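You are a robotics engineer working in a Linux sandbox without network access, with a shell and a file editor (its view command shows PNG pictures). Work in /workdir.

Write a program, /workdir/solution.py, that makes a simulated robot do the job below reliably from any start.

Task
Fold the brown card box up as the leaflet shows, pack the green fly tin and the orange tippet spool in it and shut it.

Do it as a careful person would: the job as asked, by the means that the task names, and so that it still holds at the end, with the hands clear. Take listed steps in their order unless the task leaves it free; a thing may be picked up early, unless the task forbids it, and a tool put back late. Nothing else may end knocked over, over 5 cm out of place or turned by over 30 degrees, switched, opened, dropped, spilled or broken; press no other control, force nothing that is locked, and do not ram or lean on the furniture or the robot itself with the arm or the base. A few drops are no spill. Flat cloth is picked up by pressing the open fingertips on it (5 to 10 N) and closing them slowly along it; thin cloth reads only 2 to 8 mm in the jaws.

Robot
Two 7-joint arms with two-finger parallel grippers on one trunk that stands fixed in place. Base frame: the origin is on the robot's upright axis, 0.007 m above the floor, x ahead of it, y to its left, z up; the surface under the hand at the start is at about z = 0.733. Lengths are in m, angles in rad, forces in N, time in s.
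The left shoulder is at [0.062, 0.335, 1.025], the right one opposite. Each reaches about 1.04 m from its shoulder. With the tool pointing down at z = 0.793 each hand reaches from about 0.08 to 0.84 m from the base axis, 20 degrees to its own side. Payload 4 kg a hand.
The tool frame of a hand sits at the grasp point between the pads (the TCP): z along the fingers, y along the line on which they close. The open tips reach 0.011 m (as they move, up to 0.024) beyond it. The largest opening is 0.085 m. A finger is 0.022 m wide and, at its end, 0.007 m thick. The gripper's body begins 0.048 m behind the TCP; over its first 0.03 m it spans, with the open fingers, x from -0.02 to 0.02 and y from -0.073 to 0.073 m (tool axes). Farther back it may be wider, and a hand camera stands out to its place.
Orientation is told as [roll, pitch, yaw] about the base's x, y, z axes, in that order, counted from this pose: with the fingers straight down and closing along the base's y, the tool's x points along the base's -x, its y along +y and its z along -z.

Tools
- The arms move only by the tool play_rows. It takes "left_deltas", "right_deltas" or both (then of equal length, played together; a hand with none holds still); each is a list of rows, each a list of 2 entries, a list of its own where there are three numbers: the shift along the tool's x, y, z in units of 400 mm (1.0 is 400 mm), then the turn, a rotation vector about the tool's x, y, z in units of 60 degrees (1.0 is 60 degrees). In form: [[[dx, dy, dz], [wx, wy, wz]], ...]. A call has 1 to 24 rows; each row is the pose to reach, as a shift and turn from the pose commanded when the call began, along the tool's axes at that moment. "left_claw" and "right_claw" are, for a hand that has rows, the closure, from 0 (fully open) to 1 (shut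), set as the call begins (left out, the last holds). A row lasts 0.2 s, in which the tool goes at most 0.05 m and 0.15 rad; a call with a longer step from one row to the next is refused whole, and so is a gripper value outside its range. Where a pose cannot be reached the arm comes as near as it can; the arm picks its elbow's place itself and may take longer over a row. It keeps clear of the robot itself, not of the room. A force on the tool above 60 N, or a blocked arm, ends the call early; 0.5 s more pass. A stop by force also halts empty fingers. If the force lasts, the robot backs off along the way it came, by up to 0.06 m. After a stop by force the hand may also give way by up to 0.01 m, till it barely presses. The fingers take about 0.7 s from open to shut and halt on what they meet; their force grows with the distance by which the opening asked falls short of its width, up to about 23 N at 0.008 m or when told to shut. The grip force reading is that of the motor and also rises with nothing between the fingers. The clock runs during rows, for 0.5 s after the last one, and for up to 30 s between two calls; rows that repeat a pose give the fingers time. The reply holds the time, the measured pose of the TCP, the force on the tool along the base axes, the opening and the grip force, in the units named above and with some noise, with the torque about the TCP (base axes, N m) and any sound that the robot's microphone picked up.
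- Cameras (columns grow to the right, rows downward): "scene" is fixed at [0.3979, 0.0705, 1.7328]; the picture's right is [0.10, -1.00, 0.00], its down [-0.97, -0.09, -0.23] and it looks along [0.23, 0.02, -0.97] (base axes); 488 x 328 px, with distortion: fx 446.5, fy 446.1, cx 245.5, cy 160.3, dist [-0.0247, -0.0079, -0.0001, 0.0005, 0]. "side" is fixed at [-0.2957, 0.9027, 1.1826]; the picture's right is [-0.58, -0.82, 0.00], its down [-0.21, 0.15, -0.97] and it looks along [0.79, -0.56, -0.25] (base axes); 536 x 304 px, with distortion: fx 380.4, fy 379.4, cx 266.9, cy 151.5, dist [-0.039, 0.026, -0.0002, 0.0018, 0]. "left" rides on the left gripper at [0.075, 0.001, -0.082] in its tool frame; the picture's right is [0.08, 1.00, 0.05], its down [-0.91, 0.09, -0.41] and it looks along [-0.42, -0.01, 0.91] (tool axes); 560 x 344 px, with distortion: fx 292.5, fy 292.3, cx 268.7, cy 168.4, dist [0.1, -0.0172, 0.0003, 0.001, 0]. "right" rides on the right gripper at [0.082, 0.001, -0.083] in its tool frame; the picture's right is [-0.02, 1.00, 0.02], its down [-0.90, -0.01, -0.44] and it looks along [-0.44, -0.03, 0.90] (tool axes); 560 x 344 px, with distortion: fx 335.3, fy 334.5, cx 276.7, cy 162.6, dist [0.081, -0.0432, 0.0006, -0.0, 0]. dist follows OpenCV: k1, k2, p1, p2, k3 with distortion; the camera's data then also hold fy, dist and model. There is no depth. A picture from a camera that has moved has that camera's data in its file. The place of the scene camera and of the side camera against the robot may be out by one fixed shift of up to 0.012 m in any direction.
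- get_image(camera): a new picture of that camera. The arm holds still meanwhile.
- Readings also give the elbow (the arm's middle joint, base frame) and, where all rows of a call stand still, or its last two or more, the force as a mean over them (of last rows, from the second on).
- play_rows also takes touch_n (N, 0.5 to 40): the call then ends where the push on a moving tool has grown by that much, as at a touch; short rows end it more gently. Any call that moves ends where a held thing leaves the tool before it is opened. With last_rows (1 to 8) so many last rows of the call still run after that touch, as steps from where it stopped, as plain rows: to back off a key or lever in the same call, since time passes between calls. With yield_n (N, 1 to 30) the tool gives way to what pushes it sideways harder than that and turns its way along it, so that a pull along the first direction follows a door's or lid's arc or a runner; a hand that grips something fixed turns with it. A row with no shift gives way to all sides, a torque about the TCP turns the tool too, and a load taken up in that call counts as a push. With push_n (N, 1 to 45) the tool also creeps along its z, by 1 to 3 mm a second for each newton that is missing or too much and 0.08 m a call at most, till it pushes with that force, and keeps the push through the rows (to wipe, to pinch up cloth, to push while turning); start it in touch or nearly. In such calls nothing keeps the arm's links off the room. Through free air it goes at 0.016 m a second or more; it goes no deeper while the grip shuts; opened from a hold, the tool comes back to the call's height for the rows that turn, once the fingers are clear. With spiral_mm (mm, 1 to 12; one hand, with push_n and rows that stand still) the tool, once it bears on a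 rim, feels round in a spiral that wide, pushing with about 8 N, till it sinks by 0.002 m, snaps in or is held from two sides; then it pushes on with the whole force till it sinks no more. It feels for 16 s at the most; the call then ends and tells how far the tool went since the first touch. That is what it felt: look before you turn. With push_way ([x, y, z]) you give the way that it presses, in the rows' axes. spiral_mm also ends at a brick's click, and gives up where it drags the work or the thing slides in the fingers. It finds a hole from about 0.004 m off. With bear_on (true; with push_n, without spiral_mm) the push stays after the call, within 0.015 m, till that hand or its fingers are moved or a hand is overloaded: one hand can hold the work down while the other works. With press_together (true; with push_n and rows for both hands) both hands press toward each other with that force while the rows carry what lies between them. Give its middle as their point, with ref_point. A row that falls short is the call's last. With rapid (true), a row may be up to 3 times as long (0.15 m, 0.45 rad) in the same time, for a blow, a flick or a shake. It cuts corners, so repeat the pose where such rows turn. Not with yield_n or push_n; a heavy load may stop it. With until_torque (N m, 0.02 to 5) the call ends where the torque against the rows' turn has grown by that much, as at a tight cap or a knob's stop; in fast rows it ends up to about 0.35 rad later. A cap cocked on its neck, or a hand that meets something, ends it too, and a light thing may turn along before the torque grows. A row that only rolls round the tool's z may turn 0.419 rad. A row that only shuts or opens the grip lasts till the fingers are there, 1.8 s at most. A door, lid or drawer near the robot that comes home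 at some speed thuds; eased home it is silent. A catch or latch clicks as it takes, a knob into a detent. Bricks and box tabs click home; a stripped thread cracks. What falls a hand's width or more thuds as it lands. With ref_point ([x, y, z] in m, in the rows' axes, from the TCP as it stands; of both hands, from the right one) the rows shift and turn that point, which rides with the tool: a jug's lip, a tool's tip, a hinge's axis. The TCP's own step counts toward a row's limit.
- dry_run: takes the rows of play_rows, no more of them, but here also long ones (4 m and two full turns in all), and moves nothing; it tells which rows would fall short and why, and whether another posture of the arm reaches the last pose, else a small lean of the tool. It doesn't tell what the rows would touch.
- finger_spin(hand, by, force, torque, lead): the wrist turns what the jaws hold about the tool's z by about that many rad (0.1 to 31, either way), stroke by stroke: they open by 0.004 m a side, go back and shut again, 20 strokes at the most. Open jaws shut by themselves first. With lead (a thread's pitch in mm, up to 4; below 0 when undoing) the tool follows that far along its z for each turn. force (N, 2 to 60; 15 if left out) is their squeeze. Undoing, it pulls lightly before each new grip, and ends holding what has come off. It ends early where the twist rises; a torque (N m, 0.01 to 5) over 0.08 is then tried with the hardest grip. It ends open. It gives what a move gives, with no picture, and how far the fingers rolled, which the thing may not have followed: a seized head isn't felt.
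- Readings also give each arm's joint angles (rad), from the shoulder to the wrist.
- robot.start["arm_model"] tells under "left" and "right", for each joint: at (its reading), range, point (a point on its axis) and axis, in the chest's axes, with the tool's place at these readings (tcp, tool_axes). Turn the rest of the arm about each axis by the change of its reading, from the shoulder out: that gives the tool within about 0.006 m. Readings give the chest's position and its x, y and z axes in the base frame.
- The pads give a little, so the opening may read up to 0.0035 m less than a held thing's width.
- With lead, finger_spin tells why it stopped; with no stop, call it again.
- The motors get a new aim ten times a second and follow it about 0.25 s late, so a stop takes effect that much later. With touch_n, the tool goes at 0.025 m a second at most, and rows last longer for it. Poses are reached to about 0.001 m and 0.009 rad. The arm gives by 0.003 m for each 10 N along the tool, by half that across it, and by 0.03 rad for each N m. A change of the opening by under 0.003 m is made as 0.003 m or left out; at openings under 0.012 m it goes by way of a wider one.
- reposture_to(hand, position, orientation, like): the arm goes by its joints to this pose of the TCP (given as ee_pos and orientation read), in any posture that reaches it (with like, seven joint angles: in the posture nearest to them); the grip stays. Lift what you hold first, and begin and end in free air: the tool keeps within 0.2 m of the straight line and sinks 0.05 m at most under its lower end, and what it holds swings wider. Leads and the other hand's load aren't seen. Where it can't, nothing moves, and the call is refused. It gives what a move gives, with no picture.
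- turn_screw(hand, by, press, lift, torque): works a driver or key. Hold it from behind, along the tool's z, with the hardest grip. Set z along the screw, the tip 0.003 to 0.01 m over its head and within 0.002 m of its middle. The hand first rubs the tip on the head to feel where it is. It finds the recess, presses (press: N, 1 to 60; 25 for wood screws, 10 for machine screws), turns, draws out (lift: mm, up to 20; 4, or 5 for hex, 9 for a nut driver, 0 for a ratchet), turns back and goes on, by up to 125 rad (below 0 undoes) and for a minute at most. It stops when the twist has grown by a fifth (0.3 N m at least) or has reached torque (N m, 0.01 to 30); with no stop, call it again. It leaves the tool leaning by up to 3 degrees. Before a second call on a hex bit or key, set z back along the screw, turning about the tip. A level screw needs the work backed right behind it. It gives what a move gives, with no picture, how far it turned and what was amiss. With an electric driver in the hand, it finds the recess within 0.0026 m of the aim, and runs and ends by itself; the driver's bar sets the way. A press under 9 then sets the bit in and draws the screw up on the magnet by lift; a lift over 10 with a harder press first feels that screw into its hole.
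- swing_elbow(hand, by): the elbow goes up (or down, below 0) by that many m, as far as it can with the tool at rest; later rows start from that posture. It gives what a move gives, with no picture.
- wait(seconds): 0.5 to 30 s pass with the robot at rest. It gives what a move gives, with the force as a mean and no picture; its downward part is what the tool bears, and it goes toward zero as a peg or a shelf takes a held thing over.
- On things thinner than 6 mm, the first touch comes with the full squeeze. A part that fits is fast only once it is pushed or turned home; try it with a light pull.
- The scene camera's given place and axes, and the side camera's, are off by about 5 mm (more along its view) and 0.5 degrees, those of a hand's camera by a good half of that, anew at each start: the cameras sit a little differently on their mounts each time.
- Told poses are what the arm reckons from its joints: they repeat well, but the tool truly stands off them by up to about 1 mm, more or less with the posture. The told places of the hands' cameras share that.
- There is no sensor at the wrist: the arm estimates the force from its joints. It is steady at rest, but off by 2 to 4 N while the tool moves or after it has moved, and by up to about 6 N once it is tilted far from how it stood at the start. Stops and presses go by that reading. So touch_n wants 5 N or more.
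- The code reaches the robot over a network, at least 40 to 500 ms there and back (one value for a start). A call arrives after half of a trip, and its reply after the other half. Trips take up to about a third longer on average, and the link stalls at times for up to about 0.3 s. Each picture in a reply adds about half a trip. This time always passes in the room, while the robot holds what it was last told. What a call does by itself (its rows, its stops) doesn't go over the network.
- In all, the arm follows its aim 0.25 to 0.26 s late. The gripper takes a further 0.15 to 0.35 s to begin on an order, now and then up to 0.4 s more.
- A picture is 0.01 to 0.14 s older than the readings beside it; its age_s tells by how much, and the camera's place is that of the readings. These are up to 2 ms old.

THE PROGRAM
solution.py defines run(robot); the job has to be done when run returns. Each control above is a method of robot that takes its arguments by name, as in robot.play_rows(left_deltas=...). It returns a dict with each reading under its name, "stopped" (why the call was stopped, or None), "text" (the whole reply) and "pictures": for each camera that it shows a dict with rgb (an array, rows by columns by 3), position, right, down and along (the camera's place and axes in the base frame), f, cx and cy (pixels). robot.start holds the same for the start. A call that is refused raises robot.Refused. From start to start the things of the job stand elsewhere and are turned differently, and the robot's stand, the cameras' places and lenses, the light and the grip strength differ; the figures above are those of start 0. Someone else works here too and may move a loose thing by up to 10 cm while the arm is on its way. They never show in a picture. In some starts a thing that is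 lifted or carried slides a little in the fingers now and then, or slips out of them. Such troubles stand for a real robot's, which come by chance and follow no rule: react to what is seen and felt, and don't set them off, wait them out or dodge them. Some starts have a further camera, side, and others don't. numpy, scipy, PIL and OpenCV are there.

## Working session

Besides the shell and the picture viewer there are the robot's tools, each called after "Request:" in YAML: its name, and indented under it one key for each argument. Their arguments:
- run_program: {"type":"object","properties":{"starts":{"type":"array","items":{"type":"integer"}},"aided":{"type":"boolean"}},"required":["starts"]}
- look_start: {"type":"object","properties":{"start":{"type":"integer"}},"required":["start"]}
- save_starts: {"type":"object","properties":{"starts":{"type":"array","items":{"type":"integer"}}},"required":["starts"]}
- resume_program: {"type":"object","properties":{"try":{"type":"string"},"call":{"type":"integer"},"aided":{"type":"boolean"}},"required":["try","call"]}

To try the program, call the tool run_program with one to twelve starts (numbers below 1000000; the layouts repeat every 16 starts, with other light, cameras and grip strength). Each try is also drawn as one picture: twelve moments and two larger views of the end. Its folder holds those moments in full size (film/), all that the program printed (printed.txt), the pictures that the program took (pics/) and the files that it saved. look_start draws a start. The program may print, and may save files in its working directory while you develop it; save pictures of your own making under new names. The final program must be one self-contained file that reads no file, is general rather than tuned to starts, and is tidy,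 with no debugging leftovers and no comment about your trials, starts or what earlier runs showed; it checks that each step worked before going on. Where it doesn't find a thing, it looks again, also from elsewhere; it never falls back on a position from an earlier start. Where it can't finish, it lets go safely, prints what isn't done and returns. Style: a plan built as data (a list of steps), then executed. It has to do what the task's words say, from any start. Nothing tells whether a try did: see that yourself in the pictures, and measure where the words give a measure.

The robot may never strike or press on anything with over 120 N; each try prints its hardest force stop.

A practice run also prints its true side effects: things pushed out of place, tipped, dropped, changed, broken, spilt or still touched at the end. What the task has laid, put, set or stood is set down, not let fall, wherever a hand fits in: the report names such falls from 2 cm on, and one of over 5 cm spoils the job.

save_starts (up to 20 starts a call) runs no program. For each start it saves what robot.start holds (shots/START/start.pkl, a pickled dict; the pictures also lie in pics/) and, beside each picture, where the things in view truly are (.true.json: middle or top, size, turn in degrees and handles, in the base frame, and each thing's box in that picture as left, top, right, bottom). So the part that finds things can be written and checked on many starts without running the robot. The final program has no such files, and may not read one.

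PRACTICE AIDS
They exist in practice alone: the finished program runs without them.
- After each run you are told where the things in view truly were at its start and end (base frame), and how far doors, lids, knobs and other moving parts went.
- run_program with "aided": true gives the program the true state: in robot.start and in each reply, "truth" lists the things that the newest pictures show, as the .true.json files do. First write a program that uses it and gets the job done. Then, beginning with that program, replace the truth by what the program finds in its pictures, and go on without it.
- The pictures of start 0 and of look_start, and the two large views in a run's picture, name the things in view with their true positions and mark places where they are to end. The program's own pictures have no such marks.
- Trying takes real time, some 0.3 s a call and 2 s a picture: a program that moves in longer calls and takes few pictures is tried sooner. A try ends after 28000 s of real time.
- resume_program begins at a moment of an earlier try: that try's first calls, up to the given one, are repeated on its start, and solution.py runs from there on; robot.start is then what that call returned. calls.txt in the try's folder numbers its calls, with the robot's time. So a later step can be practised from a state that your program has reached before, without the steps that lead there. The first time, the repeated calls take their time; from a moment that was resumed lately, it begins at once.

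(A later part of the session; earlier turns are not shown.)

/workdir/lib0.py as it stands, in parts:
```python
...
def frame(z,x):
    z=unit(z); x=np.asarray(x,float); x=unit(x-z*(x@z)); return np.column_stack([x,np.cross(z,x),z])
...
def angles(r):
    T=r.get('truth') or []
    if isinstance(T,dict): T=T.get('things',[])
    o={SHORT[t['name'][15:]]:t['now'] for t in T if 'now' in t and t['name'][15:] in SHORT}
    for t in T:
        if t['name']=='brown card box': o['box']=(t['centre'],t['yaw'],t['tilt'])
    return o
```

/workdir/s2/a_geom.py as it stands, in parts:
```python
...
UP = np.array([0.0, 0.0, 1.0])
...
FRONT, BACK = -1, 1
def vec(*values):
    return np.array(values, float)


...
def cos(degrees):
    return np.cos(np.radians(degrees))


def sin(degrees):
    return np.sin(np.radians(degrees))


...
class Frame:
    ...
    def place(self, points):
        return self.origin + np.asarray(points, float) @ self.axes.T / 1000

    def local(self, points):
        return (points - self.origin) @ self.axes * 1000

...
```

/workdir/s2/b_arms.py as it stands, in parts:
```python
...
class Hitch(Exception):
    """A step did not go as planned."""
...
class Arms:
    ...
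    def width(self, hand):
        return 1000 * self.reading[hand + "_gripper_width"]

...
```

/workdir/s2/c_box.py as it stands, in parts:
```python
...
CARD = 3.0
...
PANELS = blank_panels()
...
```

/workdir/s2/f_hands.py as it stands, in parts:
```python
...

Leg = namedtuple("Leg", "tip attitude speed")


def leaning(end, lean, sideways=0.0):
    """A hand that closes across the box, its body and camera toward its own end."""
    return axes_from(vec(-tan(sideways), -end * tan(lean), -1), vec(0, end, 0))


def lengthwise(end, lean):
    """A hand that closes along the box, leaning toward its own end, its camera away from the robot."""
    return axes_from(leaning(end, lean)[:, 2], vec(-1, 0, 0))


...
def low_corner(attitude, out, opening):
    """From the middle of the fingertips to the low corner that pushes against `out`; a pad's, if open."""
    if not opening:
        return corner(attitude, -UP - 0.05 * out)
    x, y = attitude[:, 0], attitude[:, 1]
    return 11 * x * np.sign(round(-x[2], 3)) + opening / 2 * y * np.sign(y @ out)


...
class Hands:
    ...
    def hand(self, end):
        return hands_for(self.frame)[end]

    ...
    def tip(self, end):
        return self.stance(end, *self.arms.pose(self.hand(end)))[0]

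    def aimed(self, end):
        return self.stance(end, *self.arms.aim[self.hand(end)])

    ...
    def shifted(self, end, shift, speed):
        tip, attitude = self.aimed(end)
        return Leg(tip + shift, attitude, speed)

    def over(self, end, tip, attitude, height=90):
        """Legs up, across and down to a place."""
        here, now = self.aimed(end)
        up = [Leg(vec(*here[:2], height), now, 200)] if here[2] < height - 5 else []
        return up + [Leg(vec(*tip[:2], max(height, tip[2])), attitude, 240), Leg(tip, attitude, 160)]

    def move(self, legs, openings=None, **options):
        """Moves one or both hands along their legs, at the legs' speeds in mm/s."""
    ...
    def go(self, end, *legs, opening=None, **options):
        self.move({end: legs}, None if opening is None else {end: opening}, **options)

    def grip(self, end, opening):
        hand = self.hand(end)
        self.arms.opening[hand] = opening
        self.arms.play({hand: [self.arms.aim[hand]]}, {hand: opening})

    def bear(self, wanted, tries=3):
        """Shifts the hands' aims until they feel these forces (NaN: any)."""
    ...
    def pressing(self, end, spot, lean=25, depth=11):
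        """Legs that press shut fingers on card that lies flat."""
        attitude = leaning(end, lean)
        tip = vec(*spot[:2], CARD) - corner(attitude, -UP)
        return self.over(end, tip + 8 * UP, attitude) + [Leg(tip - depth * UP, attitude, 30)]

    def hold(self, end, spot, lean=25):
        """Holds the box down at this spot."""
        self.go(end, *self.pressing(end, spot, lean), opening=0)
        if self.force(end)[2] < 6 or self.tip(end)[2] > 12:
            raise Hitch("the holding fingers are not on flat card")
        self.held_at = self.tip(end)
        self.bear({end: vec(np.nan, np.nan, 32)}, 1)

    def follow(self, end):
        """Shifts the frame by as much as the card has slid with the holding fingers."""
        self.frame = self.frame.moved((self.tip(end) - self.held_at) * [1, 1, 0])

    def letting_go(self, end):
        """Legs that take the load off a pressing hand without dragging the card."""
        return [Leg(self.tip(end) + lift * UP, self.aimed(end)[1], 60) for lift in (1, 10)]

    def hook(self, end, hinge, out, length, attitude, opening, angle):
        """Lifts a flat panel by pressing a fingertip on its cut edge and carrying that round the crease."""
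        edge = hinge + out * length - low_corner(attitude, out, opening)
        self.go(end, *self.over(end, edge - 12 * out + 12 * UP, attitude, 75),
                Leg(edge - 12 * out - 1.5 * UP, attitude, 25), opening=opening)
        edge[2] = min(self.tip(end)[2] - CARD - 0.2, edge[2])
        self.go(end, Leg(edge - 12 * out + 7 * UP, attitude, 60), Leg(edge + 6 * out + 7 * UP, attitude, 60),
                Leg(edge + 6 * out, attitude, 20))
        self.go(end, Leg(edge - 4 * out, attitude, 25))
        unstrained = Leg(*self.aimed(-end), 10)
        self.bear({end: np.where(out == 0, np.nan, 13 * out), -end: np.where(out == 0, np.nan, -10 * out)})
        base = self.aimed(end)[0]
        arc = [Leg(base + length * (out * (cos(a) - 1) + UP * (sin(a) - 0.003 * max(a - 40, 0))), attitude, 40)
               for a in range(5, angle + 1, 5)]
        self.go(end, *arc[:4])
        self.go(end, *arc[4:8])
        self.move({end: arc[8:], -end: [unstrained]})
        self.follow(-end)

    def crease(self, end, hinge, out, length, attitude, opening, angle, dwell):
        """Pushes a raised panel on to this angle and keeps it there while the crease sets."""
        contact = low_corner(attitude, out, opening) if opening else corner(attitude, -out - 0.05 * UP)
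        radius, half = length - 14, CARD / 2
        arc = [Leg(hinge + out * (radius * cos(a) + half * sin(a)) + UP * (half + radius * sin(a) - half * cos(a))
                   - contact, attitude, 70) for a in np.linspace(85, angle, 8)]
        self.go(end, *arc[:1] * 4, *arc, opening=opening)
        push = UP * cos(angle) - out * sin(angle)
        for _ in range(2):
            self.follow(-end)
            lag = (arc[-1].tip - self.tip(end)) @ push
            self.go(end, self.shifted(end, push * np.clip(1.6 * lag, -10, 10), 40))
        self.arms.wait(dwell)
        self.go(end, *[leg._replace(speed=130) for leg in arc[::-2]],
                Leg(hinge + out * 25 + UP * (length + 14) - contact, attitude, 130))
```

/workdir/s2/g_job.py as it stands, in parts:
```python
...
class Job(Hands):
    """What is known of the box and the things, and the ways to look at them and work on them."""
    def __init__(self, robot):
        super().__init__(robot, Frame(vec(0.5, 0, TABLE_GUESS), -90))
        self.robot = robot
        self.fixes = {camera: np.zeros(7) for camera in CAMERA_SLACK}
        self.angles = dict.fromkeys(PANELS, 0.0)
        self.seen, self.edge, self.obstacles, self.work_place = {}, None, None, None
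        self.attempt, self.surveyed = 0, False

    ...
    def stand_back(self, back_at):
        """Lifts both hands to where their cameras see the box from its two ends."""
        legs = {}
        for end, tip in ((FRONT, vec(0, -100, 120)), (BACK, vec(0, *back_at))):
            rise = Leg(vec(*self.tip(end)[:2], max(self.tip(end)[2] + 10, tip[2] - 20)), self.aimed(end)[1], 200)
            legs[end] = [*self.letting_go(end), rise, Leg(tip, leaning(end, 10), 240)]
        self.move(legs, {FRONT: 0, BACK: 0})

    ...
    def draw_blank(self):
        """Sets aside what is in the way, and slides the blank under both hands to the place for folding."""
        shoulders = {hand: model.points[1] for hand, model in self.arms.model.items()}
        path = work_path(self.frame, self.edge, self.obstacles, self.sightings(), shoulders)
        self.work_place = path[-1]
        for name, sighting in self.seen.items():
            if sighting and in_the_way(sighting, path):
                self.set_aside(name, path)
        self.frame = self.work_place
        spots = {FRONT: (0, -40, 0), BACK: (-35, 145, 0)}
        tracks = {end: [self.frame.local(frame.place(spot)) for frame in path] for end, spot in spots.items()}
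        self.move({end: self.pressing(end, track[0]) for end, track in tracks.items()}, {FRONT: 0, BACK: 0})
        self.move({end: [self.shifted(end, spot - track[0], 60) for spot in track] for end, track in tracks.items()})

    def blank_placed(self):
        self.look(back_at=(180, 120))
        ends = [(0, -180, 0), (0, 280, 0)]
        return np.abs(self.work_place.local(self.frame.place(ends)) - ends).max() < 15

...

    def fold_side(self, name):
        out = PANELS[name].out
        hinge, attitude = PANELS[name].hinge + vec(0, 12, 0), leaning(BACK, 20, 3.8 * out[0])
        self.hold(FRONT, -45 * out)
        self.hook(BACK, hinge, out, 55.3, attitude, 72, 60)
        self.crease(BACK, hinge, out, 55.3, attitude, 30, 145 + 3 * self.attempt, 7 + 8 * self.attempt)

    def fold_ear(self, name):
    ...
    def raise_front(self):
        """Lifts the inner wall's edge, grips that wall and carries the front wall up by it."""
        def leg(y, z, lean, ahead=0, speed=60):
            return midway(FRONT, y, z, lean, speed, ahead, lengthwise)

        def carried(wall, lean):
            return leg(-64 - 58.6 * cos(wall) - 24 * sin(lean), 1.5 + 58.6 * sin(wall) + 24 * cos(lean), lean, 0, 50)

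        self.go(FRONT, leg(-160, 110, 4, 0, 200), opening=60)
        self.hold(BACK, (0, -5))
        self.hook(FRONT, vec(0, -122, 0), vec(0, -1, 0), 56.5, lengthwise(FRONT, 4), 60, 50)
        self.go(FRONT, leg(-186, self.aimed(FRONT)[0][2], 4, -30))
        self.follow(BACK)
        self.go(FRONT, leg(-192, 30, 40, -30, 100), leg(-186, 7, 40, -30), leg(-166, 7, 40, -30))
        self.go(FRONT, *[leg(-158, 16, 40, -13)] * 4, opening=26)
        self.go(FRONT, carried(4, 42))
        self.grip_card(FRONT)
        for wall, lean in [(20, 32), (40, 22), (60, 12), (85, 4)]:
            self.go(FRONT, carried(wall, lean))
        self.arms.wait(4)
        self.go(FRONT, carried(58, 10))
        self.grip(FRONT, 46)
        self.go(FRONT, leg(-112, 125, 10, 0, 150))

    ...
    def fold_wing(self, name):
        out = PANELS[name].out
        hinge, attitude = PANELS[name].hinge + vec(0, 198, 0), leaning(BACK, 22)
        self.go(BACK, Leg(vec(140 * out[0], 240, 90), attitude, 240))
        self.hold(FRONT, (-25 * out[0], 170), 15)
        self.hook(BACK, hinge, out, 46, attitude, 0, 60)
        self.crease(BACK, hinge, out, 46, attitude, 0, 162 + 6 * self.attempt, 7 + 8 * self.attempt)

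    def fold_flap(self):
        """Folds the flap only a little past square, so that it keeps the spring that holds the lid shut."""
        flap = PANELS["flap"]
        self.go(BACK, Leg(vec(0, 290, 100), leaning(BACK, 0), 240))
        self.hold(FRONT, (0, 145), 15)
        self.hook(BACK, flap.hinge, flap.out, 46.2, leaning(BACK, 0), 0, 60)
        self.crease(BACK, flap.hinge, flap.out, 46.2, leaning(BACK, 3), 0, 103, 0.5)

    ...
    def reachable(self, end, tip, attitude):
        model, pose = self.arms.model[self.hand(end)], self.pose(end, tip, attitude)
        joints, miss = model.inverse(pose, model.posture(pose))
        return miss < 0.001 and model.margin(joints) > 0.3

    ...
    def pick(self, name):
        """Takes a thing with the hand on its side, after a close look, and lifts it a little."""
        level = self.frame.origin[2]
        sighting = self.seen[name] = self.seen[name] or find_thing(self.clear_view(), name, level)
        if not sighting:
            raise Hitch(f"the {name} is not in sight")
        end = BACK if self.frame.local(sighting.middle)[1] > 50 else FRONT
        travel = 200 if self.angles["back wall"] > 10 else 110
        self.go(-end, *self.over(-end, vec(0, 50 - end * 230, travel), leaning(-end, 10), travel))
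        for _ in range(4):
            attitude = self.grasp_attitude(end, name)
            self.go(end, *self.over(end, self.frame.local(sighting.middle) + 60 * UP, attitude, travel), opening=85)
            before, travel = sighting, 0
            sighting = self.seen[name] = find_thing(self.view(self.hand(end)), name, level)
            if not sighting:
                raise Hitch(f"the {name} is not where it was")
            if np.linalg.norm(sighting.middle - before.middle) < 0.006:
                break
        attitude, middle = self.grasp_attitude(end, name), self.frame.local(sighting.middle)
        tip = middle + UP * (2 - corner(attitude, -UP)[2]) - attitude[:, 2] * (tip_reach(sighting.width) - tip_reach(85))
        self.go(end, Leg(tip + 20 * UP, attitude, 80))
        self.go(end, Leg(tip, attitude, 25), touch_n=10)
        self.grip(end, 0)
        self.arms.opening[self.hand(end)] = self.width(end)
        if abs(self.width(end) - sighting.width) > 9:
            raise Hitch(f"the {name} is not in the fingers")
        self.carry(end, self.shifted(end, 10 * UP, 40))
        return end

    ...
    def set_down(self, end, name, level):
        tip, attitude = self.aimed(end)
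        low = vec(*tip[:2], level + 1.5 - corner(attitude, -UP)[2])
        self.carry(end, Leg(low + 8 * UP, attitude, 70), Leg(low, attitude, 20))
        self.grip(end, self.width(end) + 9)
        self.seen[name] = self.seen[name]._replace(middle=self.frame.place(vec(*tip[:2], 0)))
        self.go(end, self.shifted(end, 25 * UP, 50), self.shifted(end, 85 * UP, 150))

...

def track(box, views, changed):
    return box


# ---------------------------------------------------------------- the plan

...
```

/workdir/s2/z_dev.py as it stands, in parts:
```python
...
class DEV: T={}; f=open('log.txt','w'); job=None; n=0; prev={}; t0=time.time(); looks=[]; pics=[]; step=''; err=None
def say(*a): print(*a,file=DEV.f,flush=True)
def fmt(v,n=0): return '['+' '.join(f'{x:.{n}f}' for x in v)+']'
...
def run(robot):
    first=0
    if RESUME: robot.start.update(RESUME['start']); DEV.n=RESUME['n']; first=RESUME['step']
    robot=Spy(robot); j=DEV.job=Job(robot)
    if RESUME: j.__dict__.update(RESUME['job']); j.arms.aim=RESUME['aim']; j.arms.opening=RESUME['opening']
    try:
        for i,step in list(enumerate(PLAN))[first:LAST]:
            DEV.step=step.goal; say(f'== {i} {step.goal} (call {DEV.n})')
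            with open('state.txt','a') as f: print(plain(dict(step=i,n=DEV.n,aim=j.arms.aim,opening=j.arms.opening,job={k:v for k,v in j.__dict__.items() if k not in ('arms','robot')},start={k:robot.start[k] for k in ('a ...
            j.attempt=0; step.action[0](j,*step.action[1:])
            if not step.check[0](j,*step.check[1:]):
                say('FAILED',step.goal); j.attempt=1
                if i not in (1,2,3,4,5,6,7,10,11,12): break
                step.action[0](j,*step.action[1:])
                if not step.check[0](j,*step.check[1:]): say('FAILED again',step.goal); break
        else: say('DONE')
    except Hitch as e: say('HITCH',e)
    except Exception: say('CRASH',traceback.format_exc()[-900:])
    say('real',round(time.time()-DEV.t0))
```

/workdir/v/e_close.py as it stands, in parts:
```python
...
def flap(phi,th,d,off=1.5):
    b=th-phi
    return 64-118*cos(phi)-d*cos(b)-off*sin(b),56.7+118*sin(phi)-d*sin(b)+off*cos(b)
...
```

View /workdir/runs/041_start0/film.png

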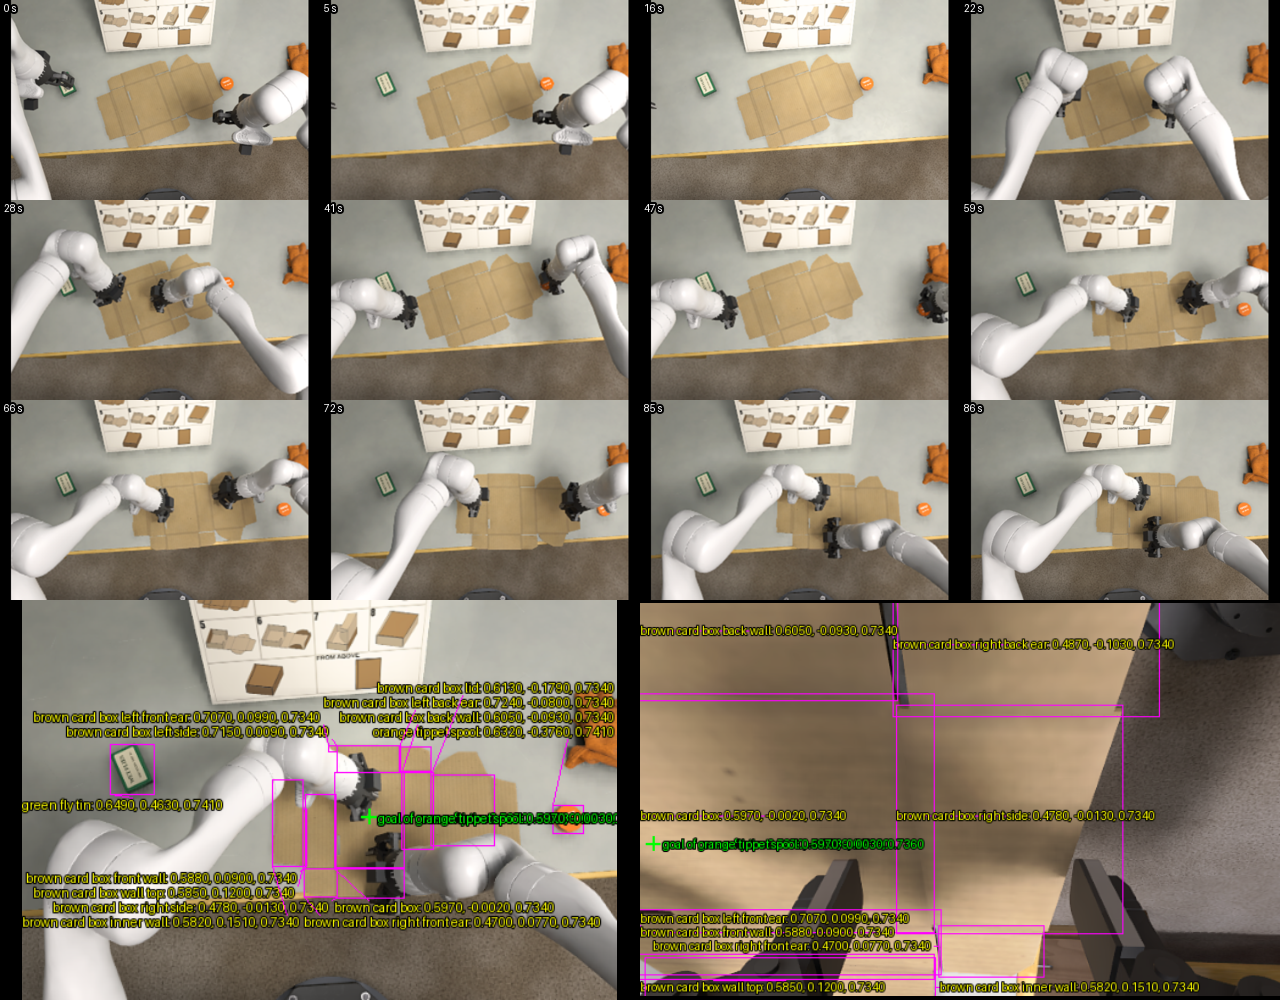

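```bash
cd /workdir && python3 - <<'E'
p='s2/f_hands.py';s=open(p).read()
a=s.index("    def hook(");b=s.index("    def crease(")
s=s[:a]+'''    def hook(self, end, fold, start, stop, push):
        """Presses a fingertip on a panel's cut edge and carries that round the crease by friction."""
        hinge, out, length, attitude, opening = fold
        edge = (hinge + out * length * cos(start) + UP * max(length * sin(start) - 12, 0)
                - low_corner(attitude, out, opening))
        if start:
            self.go(end, *self.over(end, edge + 12 * out, attitude, 0), opening=opening)
        else:
            self.go(end, *self.over(end, edge - 12 * out + 12 * UP, attitude, 75),
                    Leg(edge - 12 * out - 1.5 * UP, attitude, 25), opening=opening)
            edge[2] = min(self.tip(end)[2] - CARD - 0.2, edge[2])
            self.go(end, Leg(edge - 12 * out + 7 * UP, attitude, 60), Leg(edge + 6 * out + 7 * UP, attitude, 60),
                    Leg(edge + 6 * out, attitude, 20))
        self.go(end, Leg(edge - 7 * out, attitude, 25))
        unstrained = Leg(*self.aimed(-end), 10)
        self.bear({end: np.where(out == 0, np.nan, push * out), -end: np.where(out == 0, np.nan, -0.7 * push * out)})
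        base = self.aimed(end)[0] - length * (out * cos(start) + UP * sin(start))
        arc = [Leg(base + length * (out * cos(a) + UP * sin(a)), attitude, 40) for a in np.arange(start + 5, stop + 1, 5)]
        self.go(end, *arc[:4])
        self.go(end, *arc[4:8] or arc[-1:])
        self.move({end: arc[8:] or [self.shifted(end, 8 * out, 40)], -end: [unstrained]})
        self.follow(-end)

    def lift_edge(self, end, fold, start, stop, push):
        """Raises a panel; a flat one is first lifted a little and let go, to get the finger well under its edge."""
        if start < 8:
            self.hook(end, fold, 0, 40, push)
            self.go(end, self.shifted(end, 26 * fold.out - 22 * UP, 60))
            start = 15
        self.hook(end, fold, min(start, stop - 10), stop, push)

'''+s[b:]
s=s.replace('''    def crease(self, end, hinge, out, length, attitude, opening, angle, dwell):
        """Pushes a raised panel on to this angle and keeps it there while the crease sets."""
''','''    def crease(self, end, fold, angle, dwell):
        """Pushes a raised panel on to this angle and keeps it there while the crease sets."""
        hinge, out, length, attitude, opening = fold
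''')
s=s.replace("""        self.go(end, *arc[:1] * 4, *arc, opening=opening)
""","""        if opening:
            self.grip(end, opening)
        self.go(end, *arc)
""")
s=s.replace('''Leg = namedtuple("Leg", "tip attitude speed")
''','''Leg = namedtuple("Leg", "tip attitude speed")
Fold = namedtuple("Fold", "hinge out length attitude opening")
''')
open(p,'w').write(s)
p='s2/g_job.py';s=open(p).read()
a=s.index("        spots = {FRONT: (0, -40, 0)");b=s.index("    def blank_placed")
s=s[:a]+'''        tracks = {end: self.drag_track(end, path) for end in (FRONT, BACK)}
        self.move({end: self.pressing(end, track[0], depth=8) for end, track in tracks.items()}, {FRONT: 0, BACK: 0})
        goals = {end: self.tip(end) + track[-1] - track[0] for end, track in tracks.items()}
        self.move({end: [self.shifted(end, spot - track[0], 60) for spot in track] for end, track in tracks.items()})
        self.move({end: [self.shifted(end, (goal - self.tip(end)) * [1.5, 1.5, 0], 30)] for end, goal in goals.items()})

    def drag_track(self, end, path):
        """The way of a spot far out on this end of the blank that stays over the table and within reach."""
        def flaws(spot):
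            places = [frame.place(spot) for frame in path[::6]]
            return sum(self.edge.local(place)[0] > -45
                       or not self.reachable(end, self.frame.local(place) + 50 * UP, leaning(end, 25)) for place in places)

        spot = min(((x, y, 0) for y in {FRONT: (-150, -90, -30), BACK: (215, 150, 90)}[end] for x in (0, 50, -50)), key=flaws)
        return [self.frame.local(frame.place(spot)) for frame in path]

'''+s[b:]
s=s.replace("""        hinge, attitude = PANELS[name].hinge + vec(0, 12, 0), leaning(BACK, 20, 3.8 * out[0])
        self.hold(FRONT, -45 * out)
        self.hook(BACK, hinge, out, 55.3, attitude, 72, 60)
        self.crease(BACK, hinge, out, 55.3, attitude, 30, 145 + 3 * self.attempt, 7 + 8 * self.attempt)
""","""        fold = Fold(PANELS[name].hinge + vec(0, 12, 0), out, 55.3, leaning(BACK, 20, 3.8 * out[0]), 72)
        self.hold(FRONT, vec(0, -15, 0) - 45 * out)
        self.lift_edge(BACK, fold, self.angles[name], 65, self.hook_push())
        self.crease(BACK, fold._replace(opening=30), 145 + 3 * self.attempt, 7 + 8 * self.attempt)
""")
s=s.replace("""    def fold_side(self""","""    def hook_push(self):
        return min(16 + 3 * self.attempt, 22)

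    def fold_side(self""")
s=s.replace("""        self.hook(FRONT, vec(0, -122, 0), vec(0, -1, 0), 56.5, lengthwise(FRONT, 4), 60, 50)
""","""        self.hook(FRONT, Fold(vec(0, -122, 0), vec(0, -1, 0), 56.5, lengthwise(FRONT, 4), 60), 0, 50, self.hook_push() - 2)
""")
s=s.replace("""        hinge, attitude = PANELS[name].hinge + vec(0, 198, 0), leaning(BACK, 22)
        self.go(BACK, Leg(vec(140 * out[0], 240, 90), attitude, 240))
""","""        fold = Fold(PANELS[name].hinge + vec(0, 198, 0), out, 46, leaning(BACK, 22), 0)
        self.go(BACK, Leg(vec(140 * out[0], 240, 90), fold.attitude, 240))
""")
s=s.replace("""        self.hook(BACK, hinge, out, 46, attitude, 0, 60)
        self.crease(BACK, hinge, out, 46, attitude, 0, 162""","""        self.hook(BACK, fold, 0, 60, self.hook_push())
        self.crease(BACK, fold, 162""")
s=s.replace("""        flap = PANELS["flap"]
""","""        fold = Fold(PANELS["flap"].hinge, PANELS["flap"].out, 46.2, leaning(BACK, 0), 0)
""")
s=s.replace("""        self.hook(BACK, flap.hinge, flap.out, 46.2, leaning(BACK, 0), 0, 60)
        self.crease(BACK, flap.hinge, flap.out, 46.2, leaning(BACK, 3), 0, 103, 0.5)""","""        self.hook(BACK, fold, 0, 60, self.hook_push())
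        self.crease(BACK, fold._replace(attitude=leaning(BACK, 3)), 103, 0.5)""")
open(p,'w').write(s)
E
python3 fake.py $(seq 0 15) | cut -c1-200 | grep -v '^-- [0-9]* t='; TRUTH=1 ./B; cat v/e_wings.py | head -40; grep -n "def hook" -A28 src/m_mech.py | head -60
```

```text
-- 2 11:rJ4=0.1 t=589 calls=295
-- 4 5:lJ4=0.12 t=568 calls=284
-- 5 11:rJ4=0.21 t=569 calls=285
-- 8 11:rJ4=0.22 t=568 calls=285
-- 9 11:rJ4=0.23 t=570 calls=284
-- 10 5:lJ4=0.13 11:rJ4=0.18 t=569 calls=285
-- 12 0:rJ7=0.16 5:lJ4=0.21 t=568 calls=284
-- 15 1:lJ4=0.22 t=577 calls=287
def flatten(self, role, hinge, out, length, first, attitude, angle=172, dwell=8):
    legs = [(hinge + out * (length + 8) - self.edge(first, out, 0) + 2 * UP, first, 120)]
    for a in range(20, 80, 10):
        legs.append((hinge + out * (length * cos(a) - 1) + UP * max(2, length * sin(a) - 14) - self.edge(first, out, 0), first, 70))
    self.go(role, legs); log('70')
    radius = length - 14
    edge = corner(attitude, -out - 0.05 * UP)
    legs = [(hinge + out * (radius * cos(a) + 1.5 * sin(a)) + UP * (1.5 + radius * sin(a) - 1.5 * cos(a)) - edge, attitude, 70)
            for a in np.linspace(75, angle, 9)]
    self.go(role, legs[:6]); log('bent')
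    self.go(role, legs[6:]); log('bent')
    self.bear({role: vec(np.nan, np.nan, 9)})
    self.arms.wait(dwell); log('dwelt')
    self.go(role, [(tip, att, 120) for tip, att, _ in legs[::-2]] + [(hinge + out * 14 + UP * (length + 12) - edge, attitude, 150)])
    log('released')

def run(robot):
    j=Job(robot)
    try:
        for side in (-1,1):
            out,hinge=vec(side,0,0),vec(side*86.9,198,0)
            att=leaning('B',22)
            j.go('B',j.over('B',vec(side*140,240,70),att,70))
            if j.tip('F')[2]<15: j.let_go('F')
            j.sense()
            j.hold('F',(-side*25,170),lean=15,height=30 if j.tip('F')[2]<30 else 80)
            j.hook('B',hinge,out,45,att,0)
            j.sense()
            flatten(j,'B',hinge,out,45,att,att)
            j.go('B',[(vec(side*100,250,70),att,200)])
        j.let_go('F'); j.sense()
        j.hold('F',(0,150),lean=15,height=12)
        out,hinge=vec(0,1,0),vec(0,237,0)
        j.go('B',[(vec(0,300,70),leaning('B',0),200)])
        j.hook('B',hinge,out,46,leaning('B',0),0)
        j.sense()
        flatten(j,'B',hinge,out,46,leaning('B',0),leaning('B',10))
        j.let_go('F'); j.go('F',[(vec(0,150,90),leaning('F',15),200),(vec(0,30,110),leaning('F',25),200)]); j.go('B',[(vec(0,320,110),leaning('B',25),200)]); log('end')
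        snap('F','B','scene')
    except GiveUp as e: say('GIVEUP',e)
94:    def hook(self, role, hinge, out, length, attitude, opening, upto=40, push=13, then=()):
95-        """Lifts a flat panel by pressing a fingertip on its edge and carrying it round the crease."""
96-        edge = self.edge(attitude, out, opening)
97-        start = hinge + out * (length + 6) - edge
98-        self.go(role, self.over(role, start + 8 * UP, attitude, 0) + [(start - 2.5 * UP, attitude, 20)], opening)
99-        floor = self.tip(role)[2] - start[2] - 0.5
100-        log('floor %.1f' % floor)
101-        self.go(role, [(start - 10 * out + floor * UP, attitude, 25)])
102-        free = np.where(out == 0, np.nan, 1)
103-        self.bear({role: out * push * free, self.holder: 32 * UP - out * (push - 3)})
104-        self.sense()
105-        base = self.aimed(role)[0]
106-        legs = [(base + length * (out * (cos(a) - 1) + UP * sin(a)), attitude, 40) for a in range(5, upto + 1, 5)]
107-        self.go(role, legs[:4]); log('hook20')
108-        self.go(role, legs[4:]); log('hooked')
109-        for leg in then:
110-            self.go(role, [leg]); log('then')
111-        if then:
112-            return self.bear({self.holder: 32 * UP}, 1)
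113-        here = legs[-1][0]
114-        tip, att = self.aimed(self.holder)
115-        self.arms.play({self.hand[role]: self.rows(role, [(here + out * 9, attitude, 30), (vec(*(start + 4 * out)[:2], here[2]), attitude, 80)]),
116-                        self.hand[self.holder]: self.rows(self.holder, [(tip - out * 6, att, 20)])})
117-        log('unhooked')
118-
119-    def edge(self, attitude, out, opening):
120-        """From the middle of the fingertips to the low corner that pushes against `out`."""
121-        if not opening:
122-            return corner(attitude, -UP - 0.05 * out)
```

```bash
cd /workdir && python3 - <<'E'
p='s2/g_job.py';s=open(p).read()
a=s.index("# ---------------------------------------------------------------- the plan")
plan=s[a:]; s=s[:a].rstrip()+"\n"
s=s.replace('''

def track(box''','''
    def let_go(self):
        """Puts down what a hand holds, frees the card and takes the load off both hands."""
        if self.held:
            end, name = self.held
            self.held = None
            try:
                self.go(end, self.shifted(end, -self.tip(end)[2] * UP, 25), touch_n=8)
            except Hitch:
                pass
            self.grip(end, min(self.width(end) + 12, 85))
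            self.seen[name] = None
        for end in (FRONT, BACK):
            if self.width(end) > 1.2 > self.arms.opening[self.hand(end)]:
                self.grip(end, min(self.width(end) + 22, 85))
        self.move({end: self.letting_go(end) for end in (FRONT, BACK)})


def track(box''')
s=s.replace("self.attempt, self.surveyed = 0, False","self.attempt, self.surveyed, self.held = 0, False, None")
s=s.replace("""        self.arms.opening[self.hand(end)] = self.width(end)
        if abs(self.width(end) - sighting.width) > 9:
            raise Hitch(f"the {name} is not in the fingers")
""","""        if abs(self.width(end) - sighting.width) > 9:
            raise Hitch(f"the {name} is not in the fingers")
        self.arms.opening[self.hand(end)], self.held = self.width(end), (end, name)
""")
s=s.replace("""        self.grip(end, self.width(end) + 9)
""","""        self.grip(end, self.width(end) + 9)
        self.held = None
""")
open(p,'w').write(s)
open('s2/h_plan.py','w').write("\n\n"+plan+'''TRIES = 3


def carry_out(job, step):
    """Tries a step until its check says that it worked."""
    def attempt(method, *arguments):
        try:
            return method(job, *arguments)
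        except (Hitch, job.robot.Refused) as trouble:
            print(f"{step.goal}: {trouble}")
            return None

    for job.attempt in range(TRIES):
        attempt(*step.action)
        attempt(Job.let_go)
        if attempt(*step.check):
            return True
    return False
''')
s=open('s2/g_job.py').read()
s=s.replace("legs[end] = [*self.letting_go(end), rise,","legs[end] = [rise,")
open('s2/g_job.py','w').write(s)
p='s2/z_dev.py';s=open(p).read()
a=s.index("            j.attempt=0; step.action");b=s.index("        else: say('DONE')")
s=s[:a]+"            if not carry_out(j,step): say('FAILED',step.goal); break\n"+s[b:]
s=s.replace("def say(*a): print(*a,file=DEV.f,flush=True)","_print=print\ndef say(*a): _print(*a,file=DEV.f,flush=True)\ndef print(*a,**k): _print(*a,**k) if k else say('HITCH',*[str(x)[:110] for x in a])")
open(p,'w').write(s)
E
python3 fake.py 0; TRUTH=1 ./B
```

```text
-- 0 t=581 calls=295
```

Request:
run_program:
  starts: [10,0,1,15]
  aided: true

```text
start 10: the program ran to its end; ended at 573 s after 334 calls; force stops 0; side effects: none; picture: runs/042_start10/film.png
truly, at the start (base frame, m): brown card box middle [0.519, 0.074, 0.735], turned 176.0 degrees; green fly tin middle [0.593, 0.405, 0.741], turned -45.0 degrees; brown card box inside top [0.519, 0.072, 0.736], turned 176.0 degrees; orange tippet spool middle [0.659, -0.314, 0.741], turned -74.0 degrees; brown card box lid flap middle [0.5, -0.185, 0.735], turned to -0.0 degrees (shut 90.0, open 0.0); brown card box lid middle [0.506, -0.104, 0.735], turned to -0.0 degrees (shut 90.0, open 0.0); brown card box left lid wing middle [0.613, -0.114, 0.735], turned to 0.0 degrees (shut 90.0, open 0.0); brown card box back wall middle [0.512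, -0.017, 0.735], turned to -0.0 degrees (shut 90.0, open 0.0); brown card box right lid wing middle [0.399, -0.099, 0.735], turned to 0.0 degrees (shut 90.0, open 0.0); brown card box inner wall middle [0.53, 0.227, 0.735], turned to -0.0 degrees (shut 90.0, open 0.0); brown card box left back ear middle [0.631, -0.024, 0.735], turned to 0.0 degrees (shut 90.0, open 0.0); brown card box wall top middle [0.528, 0.197, 0.735], turned to -0.0 degrees (shut 90.0, open 0.0); brown card box front wall middle [0.525, 0.166, 0.735], turned to -0.0 degrees (shut 90.0, open 0.0); brown card box right back ear middle [0.394, -0.007, 0.735], turned to 0.0 degrees (shut 90.0, open 0.0); brown card box right front ear middle [0.407, 0.173, 0.735], turned to -0.0 degrees (shut 90.0, open 0.0); brown card box left front ear middle [0.644, 0.156, 0.735], turned to -0.0 degrees (shut 90.0, open 0.0)
truly, at the end (base frame, m): brown card box middle [0.524, 0.048, 0.735], turned -171.0 degrees; green fly tin middle [0.57, 0.052, 0.744], turned -80.0 degrees; brown card box inside top [0.525, 0.046, 0.736], turned -171.0 degrees; orange tippet spool middle [0.498, 0.042, 0.744], turned -74.0 degrees; brown card box wall top middle [0.515, 0.108, 0.79], turned to 89.8 degrees (shut 90.0, open 0.0); brown card box lid flap middle [0.516, 0.1, 0.767], turned to 87.7 degrees (shut 90.0, open 0.0); brown card box front wall middle [0.515, 0.112, 0.762], turned to 89.5 degrees (shut 90.0, open 0.0); brown card box inner wall middle [0.516, 0.105, 0.763], turned to 89.5 degrees (shut 90.0, open 0.0); brown card box back wall middle [0.534, -0.016, 0.762], turned to 87.7 degrees (shut 90.0, open 0.0); brown card box lid middle [0.526, 0.041, 0.79], turned to 92.1 degrees (shut 90.0, open 0.0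); brown card box left front ear middle [0.577, 0.118, 0.763], turned to 89.6 degrees (shut 90.0, open 0.0); brown card box right front ear middle [0.453, 0.099, 0.763], turned to 89.6 degrees (shut 90.0, open 0.0); brown card box left back ear middle [0.595, -0.003, 0.763], turned to 89.5 degrees (shut 90.0, open 0.0); brown card box right back ear middle [0.472, -0.022, 0.763], turned to 89.5 degrees (shut 90.0, open 0.0); brown card box left lid wing middle [0.61, 0.057, 0.77], turned to 93.3 degrees (shut 90.0, open 0.0); brown card box right lid wing middle [0.44, 0.031, 0.77], turned to 91.4 degrees (shut 90.0, open 0.0)
truly, parts that move: brown card box lid flap turns from 90 (shut) to 0 (open) degrees: -0 at the start, -0 to 115.5 on the way, 87.7 at the end; brown card box lid turns from 90 (shut) to 0 (open) degrees: -0 at the start, -0.2 to 92.1 on the way, 92.1 at the end; brown card box left lid wing turns from 90 (shut) to 0 (open) degrees: 0 at the start, 0 to 158.1 on the way, 93.3 at the end; brown card box back wall turns from 90 (shut) to 0 (open) degrees: -0 at the start, -0.1 to 90.5 on the way, 87.7 at the end; brown card box right lid wing turns from 90 (shut) to 0 (open) degrees: 0 at the start, 0 to 157.9 on the way, 91.4 at the end; brown card box inner wall turns from 90 (shut) to 0 (open) degrees: -0 at the start, -0 to 109 on the way, 89.5 at the end; brown card box left back ear turns from 90 (shut) to 0 (open) degrees: 0 at the start, -18 to 151.4 on the way, 89.5 at the end; brown card box wall top turns from 90 (shut) to 0 (open) degrees: -0 at the start, -0 to 96.9 on the way, 89.8 at the end

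start 0: the program ran to its end; ended at 107 s after 63 calls; force stops 0; side effects: none; picture: runs/042_start0/film.png
truly, at the start (base frame, m): brown card box middle [0.609, 0.14, 0.734], turned -155.0 degrees; green fly tin middle [0.649, 0.463, 0.741], turned 33.0 degrees; brown card box inside top [0.61, 0.138, 0.736], turned -155.0 degrees; orange tippet spool middle [0.712, -0.156, 0.741], turned -63.0 degrees; brown card box right lid wing middle [0.59, -0.07, 0.734], turned to 0.0 degrees (shut 90.0, open 0.0); brown card box right back ear middle [0.54, 0.007, 0.734], turned to 0.0 degrees (shut 90.0, open 0.0); brown card box inner wall middle [0.543, 0.278, 0.734], turned to -0.0 degrees (shut 90.0, open 0.0); brown card box wall top middle [0.556, 0.251, 0.734], turned to -0.0 degrees (shut 90.0, open 0.0); brown card box lid middle [0.685, -0.021, 0.734], turned to -0.0 degrees (shut 90.0, open 0.0); brown card box lid flap middle [0.721, -0.095, 0.734], turned to -0.0 degrees (shut 90.0, open 0.0); brown card box left front ear middle [0.678, 0.272, 0.734], turned to -0.0 degrees (shut 90.0, open 0.0); brown card box front wall middle [0.569, 0.223, 0.734], turned to -0.0 degrees (shut 90.0, open 0.0); brown card box right side middle [0.501, 0.089, 0.734], turned to -0.0 degrees (shut 90.0, open 0.0); brown card box back wall middle [0.648, 0.057, 0.734], turned to -0.0 degrees (shut 90.0, open 0.0); brown card box left side middle [0.716, 0.191, 0.734], turned to -0.0 degrees (shut 90.0, open 0.0); brown card box right front ear middle [0.463, 0.17, 0.734], turned to -0.0 degrees (shut 90.0, open 0.0)
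truly, at the end (base frame, m): brown card box middle [0.604, 0.01, 0.734], turned -179.0 degrees; green fly tin middle [0.649, 0.463, 0.741], turned 33.0 degrees; brown card box inside top [0.605, 0.008, 0.736], turned -179.0 degrees; orange tippet spool middle [0.631, -0.376, 0.741], turned -58.0 degrees; brown card box back wall middle [0.607, -0.082, 0.734], turned to 0.0 degrees (shut 90.0, open 0.0); brown card box front wall middle [0.602, 0.102, 0.734], turned to 0.0 degrees (shut 90.0, open 0.0); brown card box wall top middle [0.602, 0.133, 0.734], turned to -0.0 degrees (shut 90.0, open 0.0); brown card box lid middle [0.609, -0.168, 0.734], turned to -0.0 degrees (shut 90.0, open 0.0); brown card box inner wall middle [0.601, 0.163, 0.734], turned to 0.0 degrees (shut 90.0, open 0.0); brown card box right back ear middle [0.488, -0.083, 0.734], turned to 0.0 degrees (shut 90.0, open 0.0); brown card box left back ear middle [0.726, -0.077, 0.734], turned to 0.0 degrees (shut 90.0, open 0.0); brown card box left front ear middle [0.721, 0.103, 0.734], turned to 0.0 degrees (shut 90.0, open 0.0); brown card box right lid wing middle [0.502, -0.174, 0.734], turned to 0.0 degrees (shut 90.0, open 0.0); brown card box left lid wing middle [0.716, -0.168, 0.734], turned to 0.1 degrees (shut 90.0, open 0.0); brown card box right front ear middle [0.483, 0.097, 0.734], turned to 0.0 degrees (shut 90.0, open 0.0); brown card box lid flap middle [0.611, -0.25, 0.734], turned to 0.0 degrees (shut 90.0, open 0.0)
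truly, parts that move: brown card box right lid wing turns from 90 (shut) to 0 (open) degrees: 0 at the start, 0 to 0 on the way, 0 at the end; brown card box right back ear turns from 90 (shut) to 0 (open) degrees: 0 at the start, 0 to 0 on the way, 0 at the end; brown card box inner wall turns from 90 (shut) to 0 (open) degrees: -0 at the start, -0 to 0.1 on the way, 0 at the end; brown card box wall top turns from 90 (shut) to 0 (open) degrees: -0 at the start, -0.1 to -0 on the way, -0 at the end; brown card box lid turns from 90 (shut) to 0 (open) degrees: -0 at the start, -0 to -0 on the way, -0 at the end; brown card box lid flap turns from 90 (shut) to 0 (open) degrees: -0 at the start, -0 to -0 on the way, 0 at the end; brown card box left front ear turns from 90 (shut) to 0 (open) degrees: -0 at the start, -0 to -0 on the way, 0 at the end; brown card box front wall turns from 90 (shut) to 0 (open) degrees: -0 at the start, -0 to -0 on the way, 0 at the end

start 1: the program ran to its end; ended at 673 s after 348 calls; force stops 0; side effects: none; picture: runs/042_start1/film.png
truly, at the start (base frame, m): brown card box middle [0.538, 0.149, 0.746], turned 5.0 degrees; green fly tin middle [0.669, 0.453, 0.753], turned -81.0 degrees; brown card box inside top [0.538, 0.15, 0.747], turned 5.0 degrees; orange tippet spool middle [0.671, -0.252, 0.752], turned -86.0 degrees; brown card box lid middle [0.524, 0.326, 0.746], turned to -0.0 degrees (shut 90.0, open 0.0); brown card box lid flap middle [0.517, 0.408, 0.746], turned to -0.0 degrees (shut 90.0, open 0.0); brown card box right lid wing middle [0.63, 0.338, 0.746], turned to 0.0 degrees (shut 90.0, open 0.0); brown card box back wall middle [0.53, 0.24, 0.746], turned to -0.0 degrees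 (shut 90.0, open 0.0); brown card box left lid wing middle [0.417, 0.321, 0.746], turned to 0.0 degrees (shut 90.0, open 0.0); brown card box right back ear middle [0.649, 0.248, 0.746], turned to 0.0 degrees (shut 90.0, open 0.0); brown card box left back ear middle [0.412, 0.229, 0.746], turned to 0.0 degrees (shut 90.0, open 0.0); brown card box left front ear middle [0.426, 0.049, 0.746], turned to -0.0 degrees (shut 90.0, open 0.0); brown card box right side middle [0.657, 0.158, 0.746], turned to -0.0 degrees (shut 90.0, open 0.0); brown card box left side middle [0.419, 0.139, 0.746], turned to -0.0 degrees (shut 90.0, open 0.0); brown card box inner wall middle [0.55, -0.004, 0.746], turned to 0.0 degrees (shut 90.0, open 0.0); brown card box wall top middle [0.548, 0.026, 0.746], turned to -0.0 degrees (shut 90.0, open 0.0)
truly, at the end (base frame, m): brown card box middle [0.574, 0.027, 0.746], turned 4.0 degrees; green fly tin middle [0.622, 0.034, 0.756], turned -87.0 degrees; brown card box inside top [0.574, 0.029, 0.747], turned 4.0 degrees; orange tippet spool middle [0.547, 0.033, 0.755], turned -85.0 degrees; brown card box wall top middle [0.579, -0.034, 0.801], turned to 89.8 degrees (shut 90.0, open 0.0); brown card box lid flap middle [0.578, -0.025, 0.779], turned to 87.9 degrees (shut 90.0, open 0.0); brown card box front wall middle [0.579, -0.037, 0.774], turned to 89.5 degrees (shut 90.0, open 0.0); brown card box back wall middle [0.57, 0.092, 0.774], turned to 87.7 degrees (shut 90.0, open 0.0); brown card box inner wall middle [0.579, -0.03, 0.774], turned to 89.4 degrees (shut 90.0, open 0.0); brown card box lid middle [0.574, 0.035, 0.801], turned to 91.8 degrees (shut 90.0, open 0.0); brown card box right front ear middle [0.641,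 -0.029, 0.774], turned to 89.6 degrees (shut 90.0, open 0.0); brown card box right back ear middle [0.632, 0.093, 0.774], turned to 89.5 degrees (shut 90.0, open 0.0); brown card box left front ear middle [0.517, -0.038, 0.774], turned to 89.6 degrees (shut 90.0, open 0.0); brown card box left back ear middle [0.508, 0.084, 0.774], turned to 89.5 degrees (shut 90.0, open 0.0); brown card box right lid wing middle [0.66, 0.038, 0.781], turned to 91.0 degrees (shut 90.0, open 0.0); brown card box left lid wing middle [0.487, 0.025, 0.781], turned to 88.1 degrees (shut 90.0, open 0.0)
truly, parts that move: brown card box lid turns from 90 (shut) to 0 (open) degrees: -0 at the start, -0.1 to 91.8 on the way, 91.8 at the end; brown card box lid flap turns from 90 (shut) to 0 (open) degrees: -0 at the start, -0 to 113.1 on the way, 87.9 at the end; brown card box right lid wing turns from 90 (shut) to 0 (open) degrees: 0 at the start, 0 to 160 on the way, 91 at the end; brown card box back wall turns from 90 (shut) to 0 (open) degrees: -0 at the start, -0.1 to 90.5 on the way, 87.7 at the end; brown card box left lid wing turns from 90 (shut) to 0 (open) degrees: 0 at the start, 0 to 150.5 on the way, 88.1 at the end; brown card box right back ear turns from 90 (shut) to 0 (open) degrees: 0 at the start, -21.4 to 150.3 on the way, 89.5 at the end; brown card box left back ear turns from 90 (shut) to 0 (open) degrees: 0 at the start, -23 to 150.3 on the way, 89.5 at the end; brown card box left front ear turns from 90 (shut) to 0 (open) degrees: -0 at the start, -23 to 153.5 on the way, 89.6 at the end

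start 15: the program ran to its end; ended at 486 s after 291 calls; force stops 0; side effects: none; picture: runs/042_start15/film.png
truly, at the start (base frame, m): brown card box middle [0.599, -0.155, 0.746], turned 128.0 degrees; green fly tin middle [0.783, 0.121, 0.752], turned -67.0 degrees; brown card box inside top [0.598, -0.156, 0.747], turned 128.0 degrees; orange tippet spool middle [0.7, -0.493, 0.753], turned -88.0 degrees; brown card box left lid wing middle [0.524, -0.352, 0.746], turned to 0.0 degrees (shut 90.0, open 0.0); brown card box left back ear middle [0.603, -0.305, 0.746], turned to 0.0 degrees (shut 90.0, open 0.0); brown card box lid middle [0.46, -0.266, 0.746], turned to -0.0 degrees (shut 90.0, open 0.0); brown card box lid flap middle [0.396, -0.317, 0.746], turned to 0.0 degrees (shut 90.0, open 0.0); brown card box back wall middle [0.528, -0.212, 0.746], turned to -0.0 degrees (shut 90.0, open 0.0); brown card box left side middle [0.674, -0.249, 0.746], turned to -0.0 degrees (shut 90.0, open 0.0); brown card box right lid wing middle [0.391, -0.184, 0.746], turned to 0.0 degrees (shut 90.0, open 0.0); brown card box right back ear middle [0.455, -0.118, 0.746], turned to 0.0 degrees (shut 90.0, open 0.0); brown card box left front ear middle [0.744, -0.193, 0.746], turned to -0.0 degrees (shut 90.0, open 0.0); brown card box front wall middle [0.671, -0.098, 0.746], turned to -0.0 degrees (shut 90.0, open 0.0); brown card box right side middle [0.525, -0.062, 0.746], turned to 0.0 degrees (shut 90.0, open 0.0); box leaflet middle [0.897, -0.233, 0.877], turned -97.0 degrees
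truly, at the end (base frame, m): brown card box middle [0.616, 0.026, 0.746], turned 177.0 degrees; green fly tin middle [0.743, 0.281, 0.752], turned -68.0 degrees; brown card box inside top [0.616, 0.025, 0.747], turned 177.0 degrees; orange tippet spool middle [0.7, -0.493, 0.753], turned -88.0 degrees; brown card box inner wall middle [0.621, 0.113, 0.809], turned to 64.6 degrees (shut 90.0, open 0.0); brown card box wall top middle [0.622, 0.132, 0.787], turned to 27.9 degrees (shut 90.0, open 0.0); brown card box front wall middle [0.621, 0.111, 0.765], turned to 42.9 degrees (shut 90.0, open 0.0); brown card box right front ear middle [0.555, 0.093, 0.776], turned to 85.5 degrees (shut 90.0, open 0.0); brown card box left front ear middle [0.684, 0.085, 0.775], turned to 85.9 degrees (shut 90.0, open 0.0); brown card box lid middle [0.606, -0.152, 0.746], turned to -0.0 degrees (shut 90.0, open 0.0); brown card box lid flap middle [0.601, -0.233, 0.746], turned to 0.0 degrees (shut 90.0, open 0.0); brown card box right lid wing middle [0.498, -0.148, 0.746], turned to 0.1 degrees (shut 90.0, open 0.0); brown card box right side middle [0.522, 0.032, 0.773], turned to 84.4 degrees (shut 90.0, open 0.0); brown card box left side middle [0.709, 0.021, 0.773], turned to 86.5 degrees (shut 90.0, open 0.0); brown card box back wall middle [0.611, -0.065, 0.746], turned to -0.0 degrees (shut 90.0, open 0.0); brown card box left lid wing middle [0.712, -0.161, 0.746], turned to 0.0 degrees (shut 90.0, open 0.0)
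truly, parts that move: brown card box left lid wing turns from 90 (shut) to 0 (open) degrees: 0 at the start, 0 to 0.1 on the way, 0 at the end; brown card box left back ear turns from 90 (shut) to 0 (open) degrees: 0 at the start, -26.6 to 149.2 on the way, 87.8 at the end; brown card box lid turns from 90 (shut) to 0 (open) degrees: -0 at the start, -0.1 to -0 on the way, -0 at the end; brown card box lid flap turns from 90 (shut) to 0 (open) degrees: 0 at the start, 0 to 0 on the way, 0 at the end; brown card box back wall turns from 90 (shut) to 0 (open) degrees: -0 at the start, -0 to 2.1 on the way, -0 at the end; brown card box left side turns from 90 (shut) to 0 (open) degrees: -0 at the start, -0 to 145.9 on the way, 86.5 at the end; brown card box right lid wing turns from 90 (shut) to 0 (open) degrees: 0 at the start, 0 to 0.1 on the way, 0.1 at the end; brown card box right back ear turns from 90 (shut) to 0 (open) degrees: 0 at the start, -14.6 to 151.5 on the way, 89.3 at the end
```

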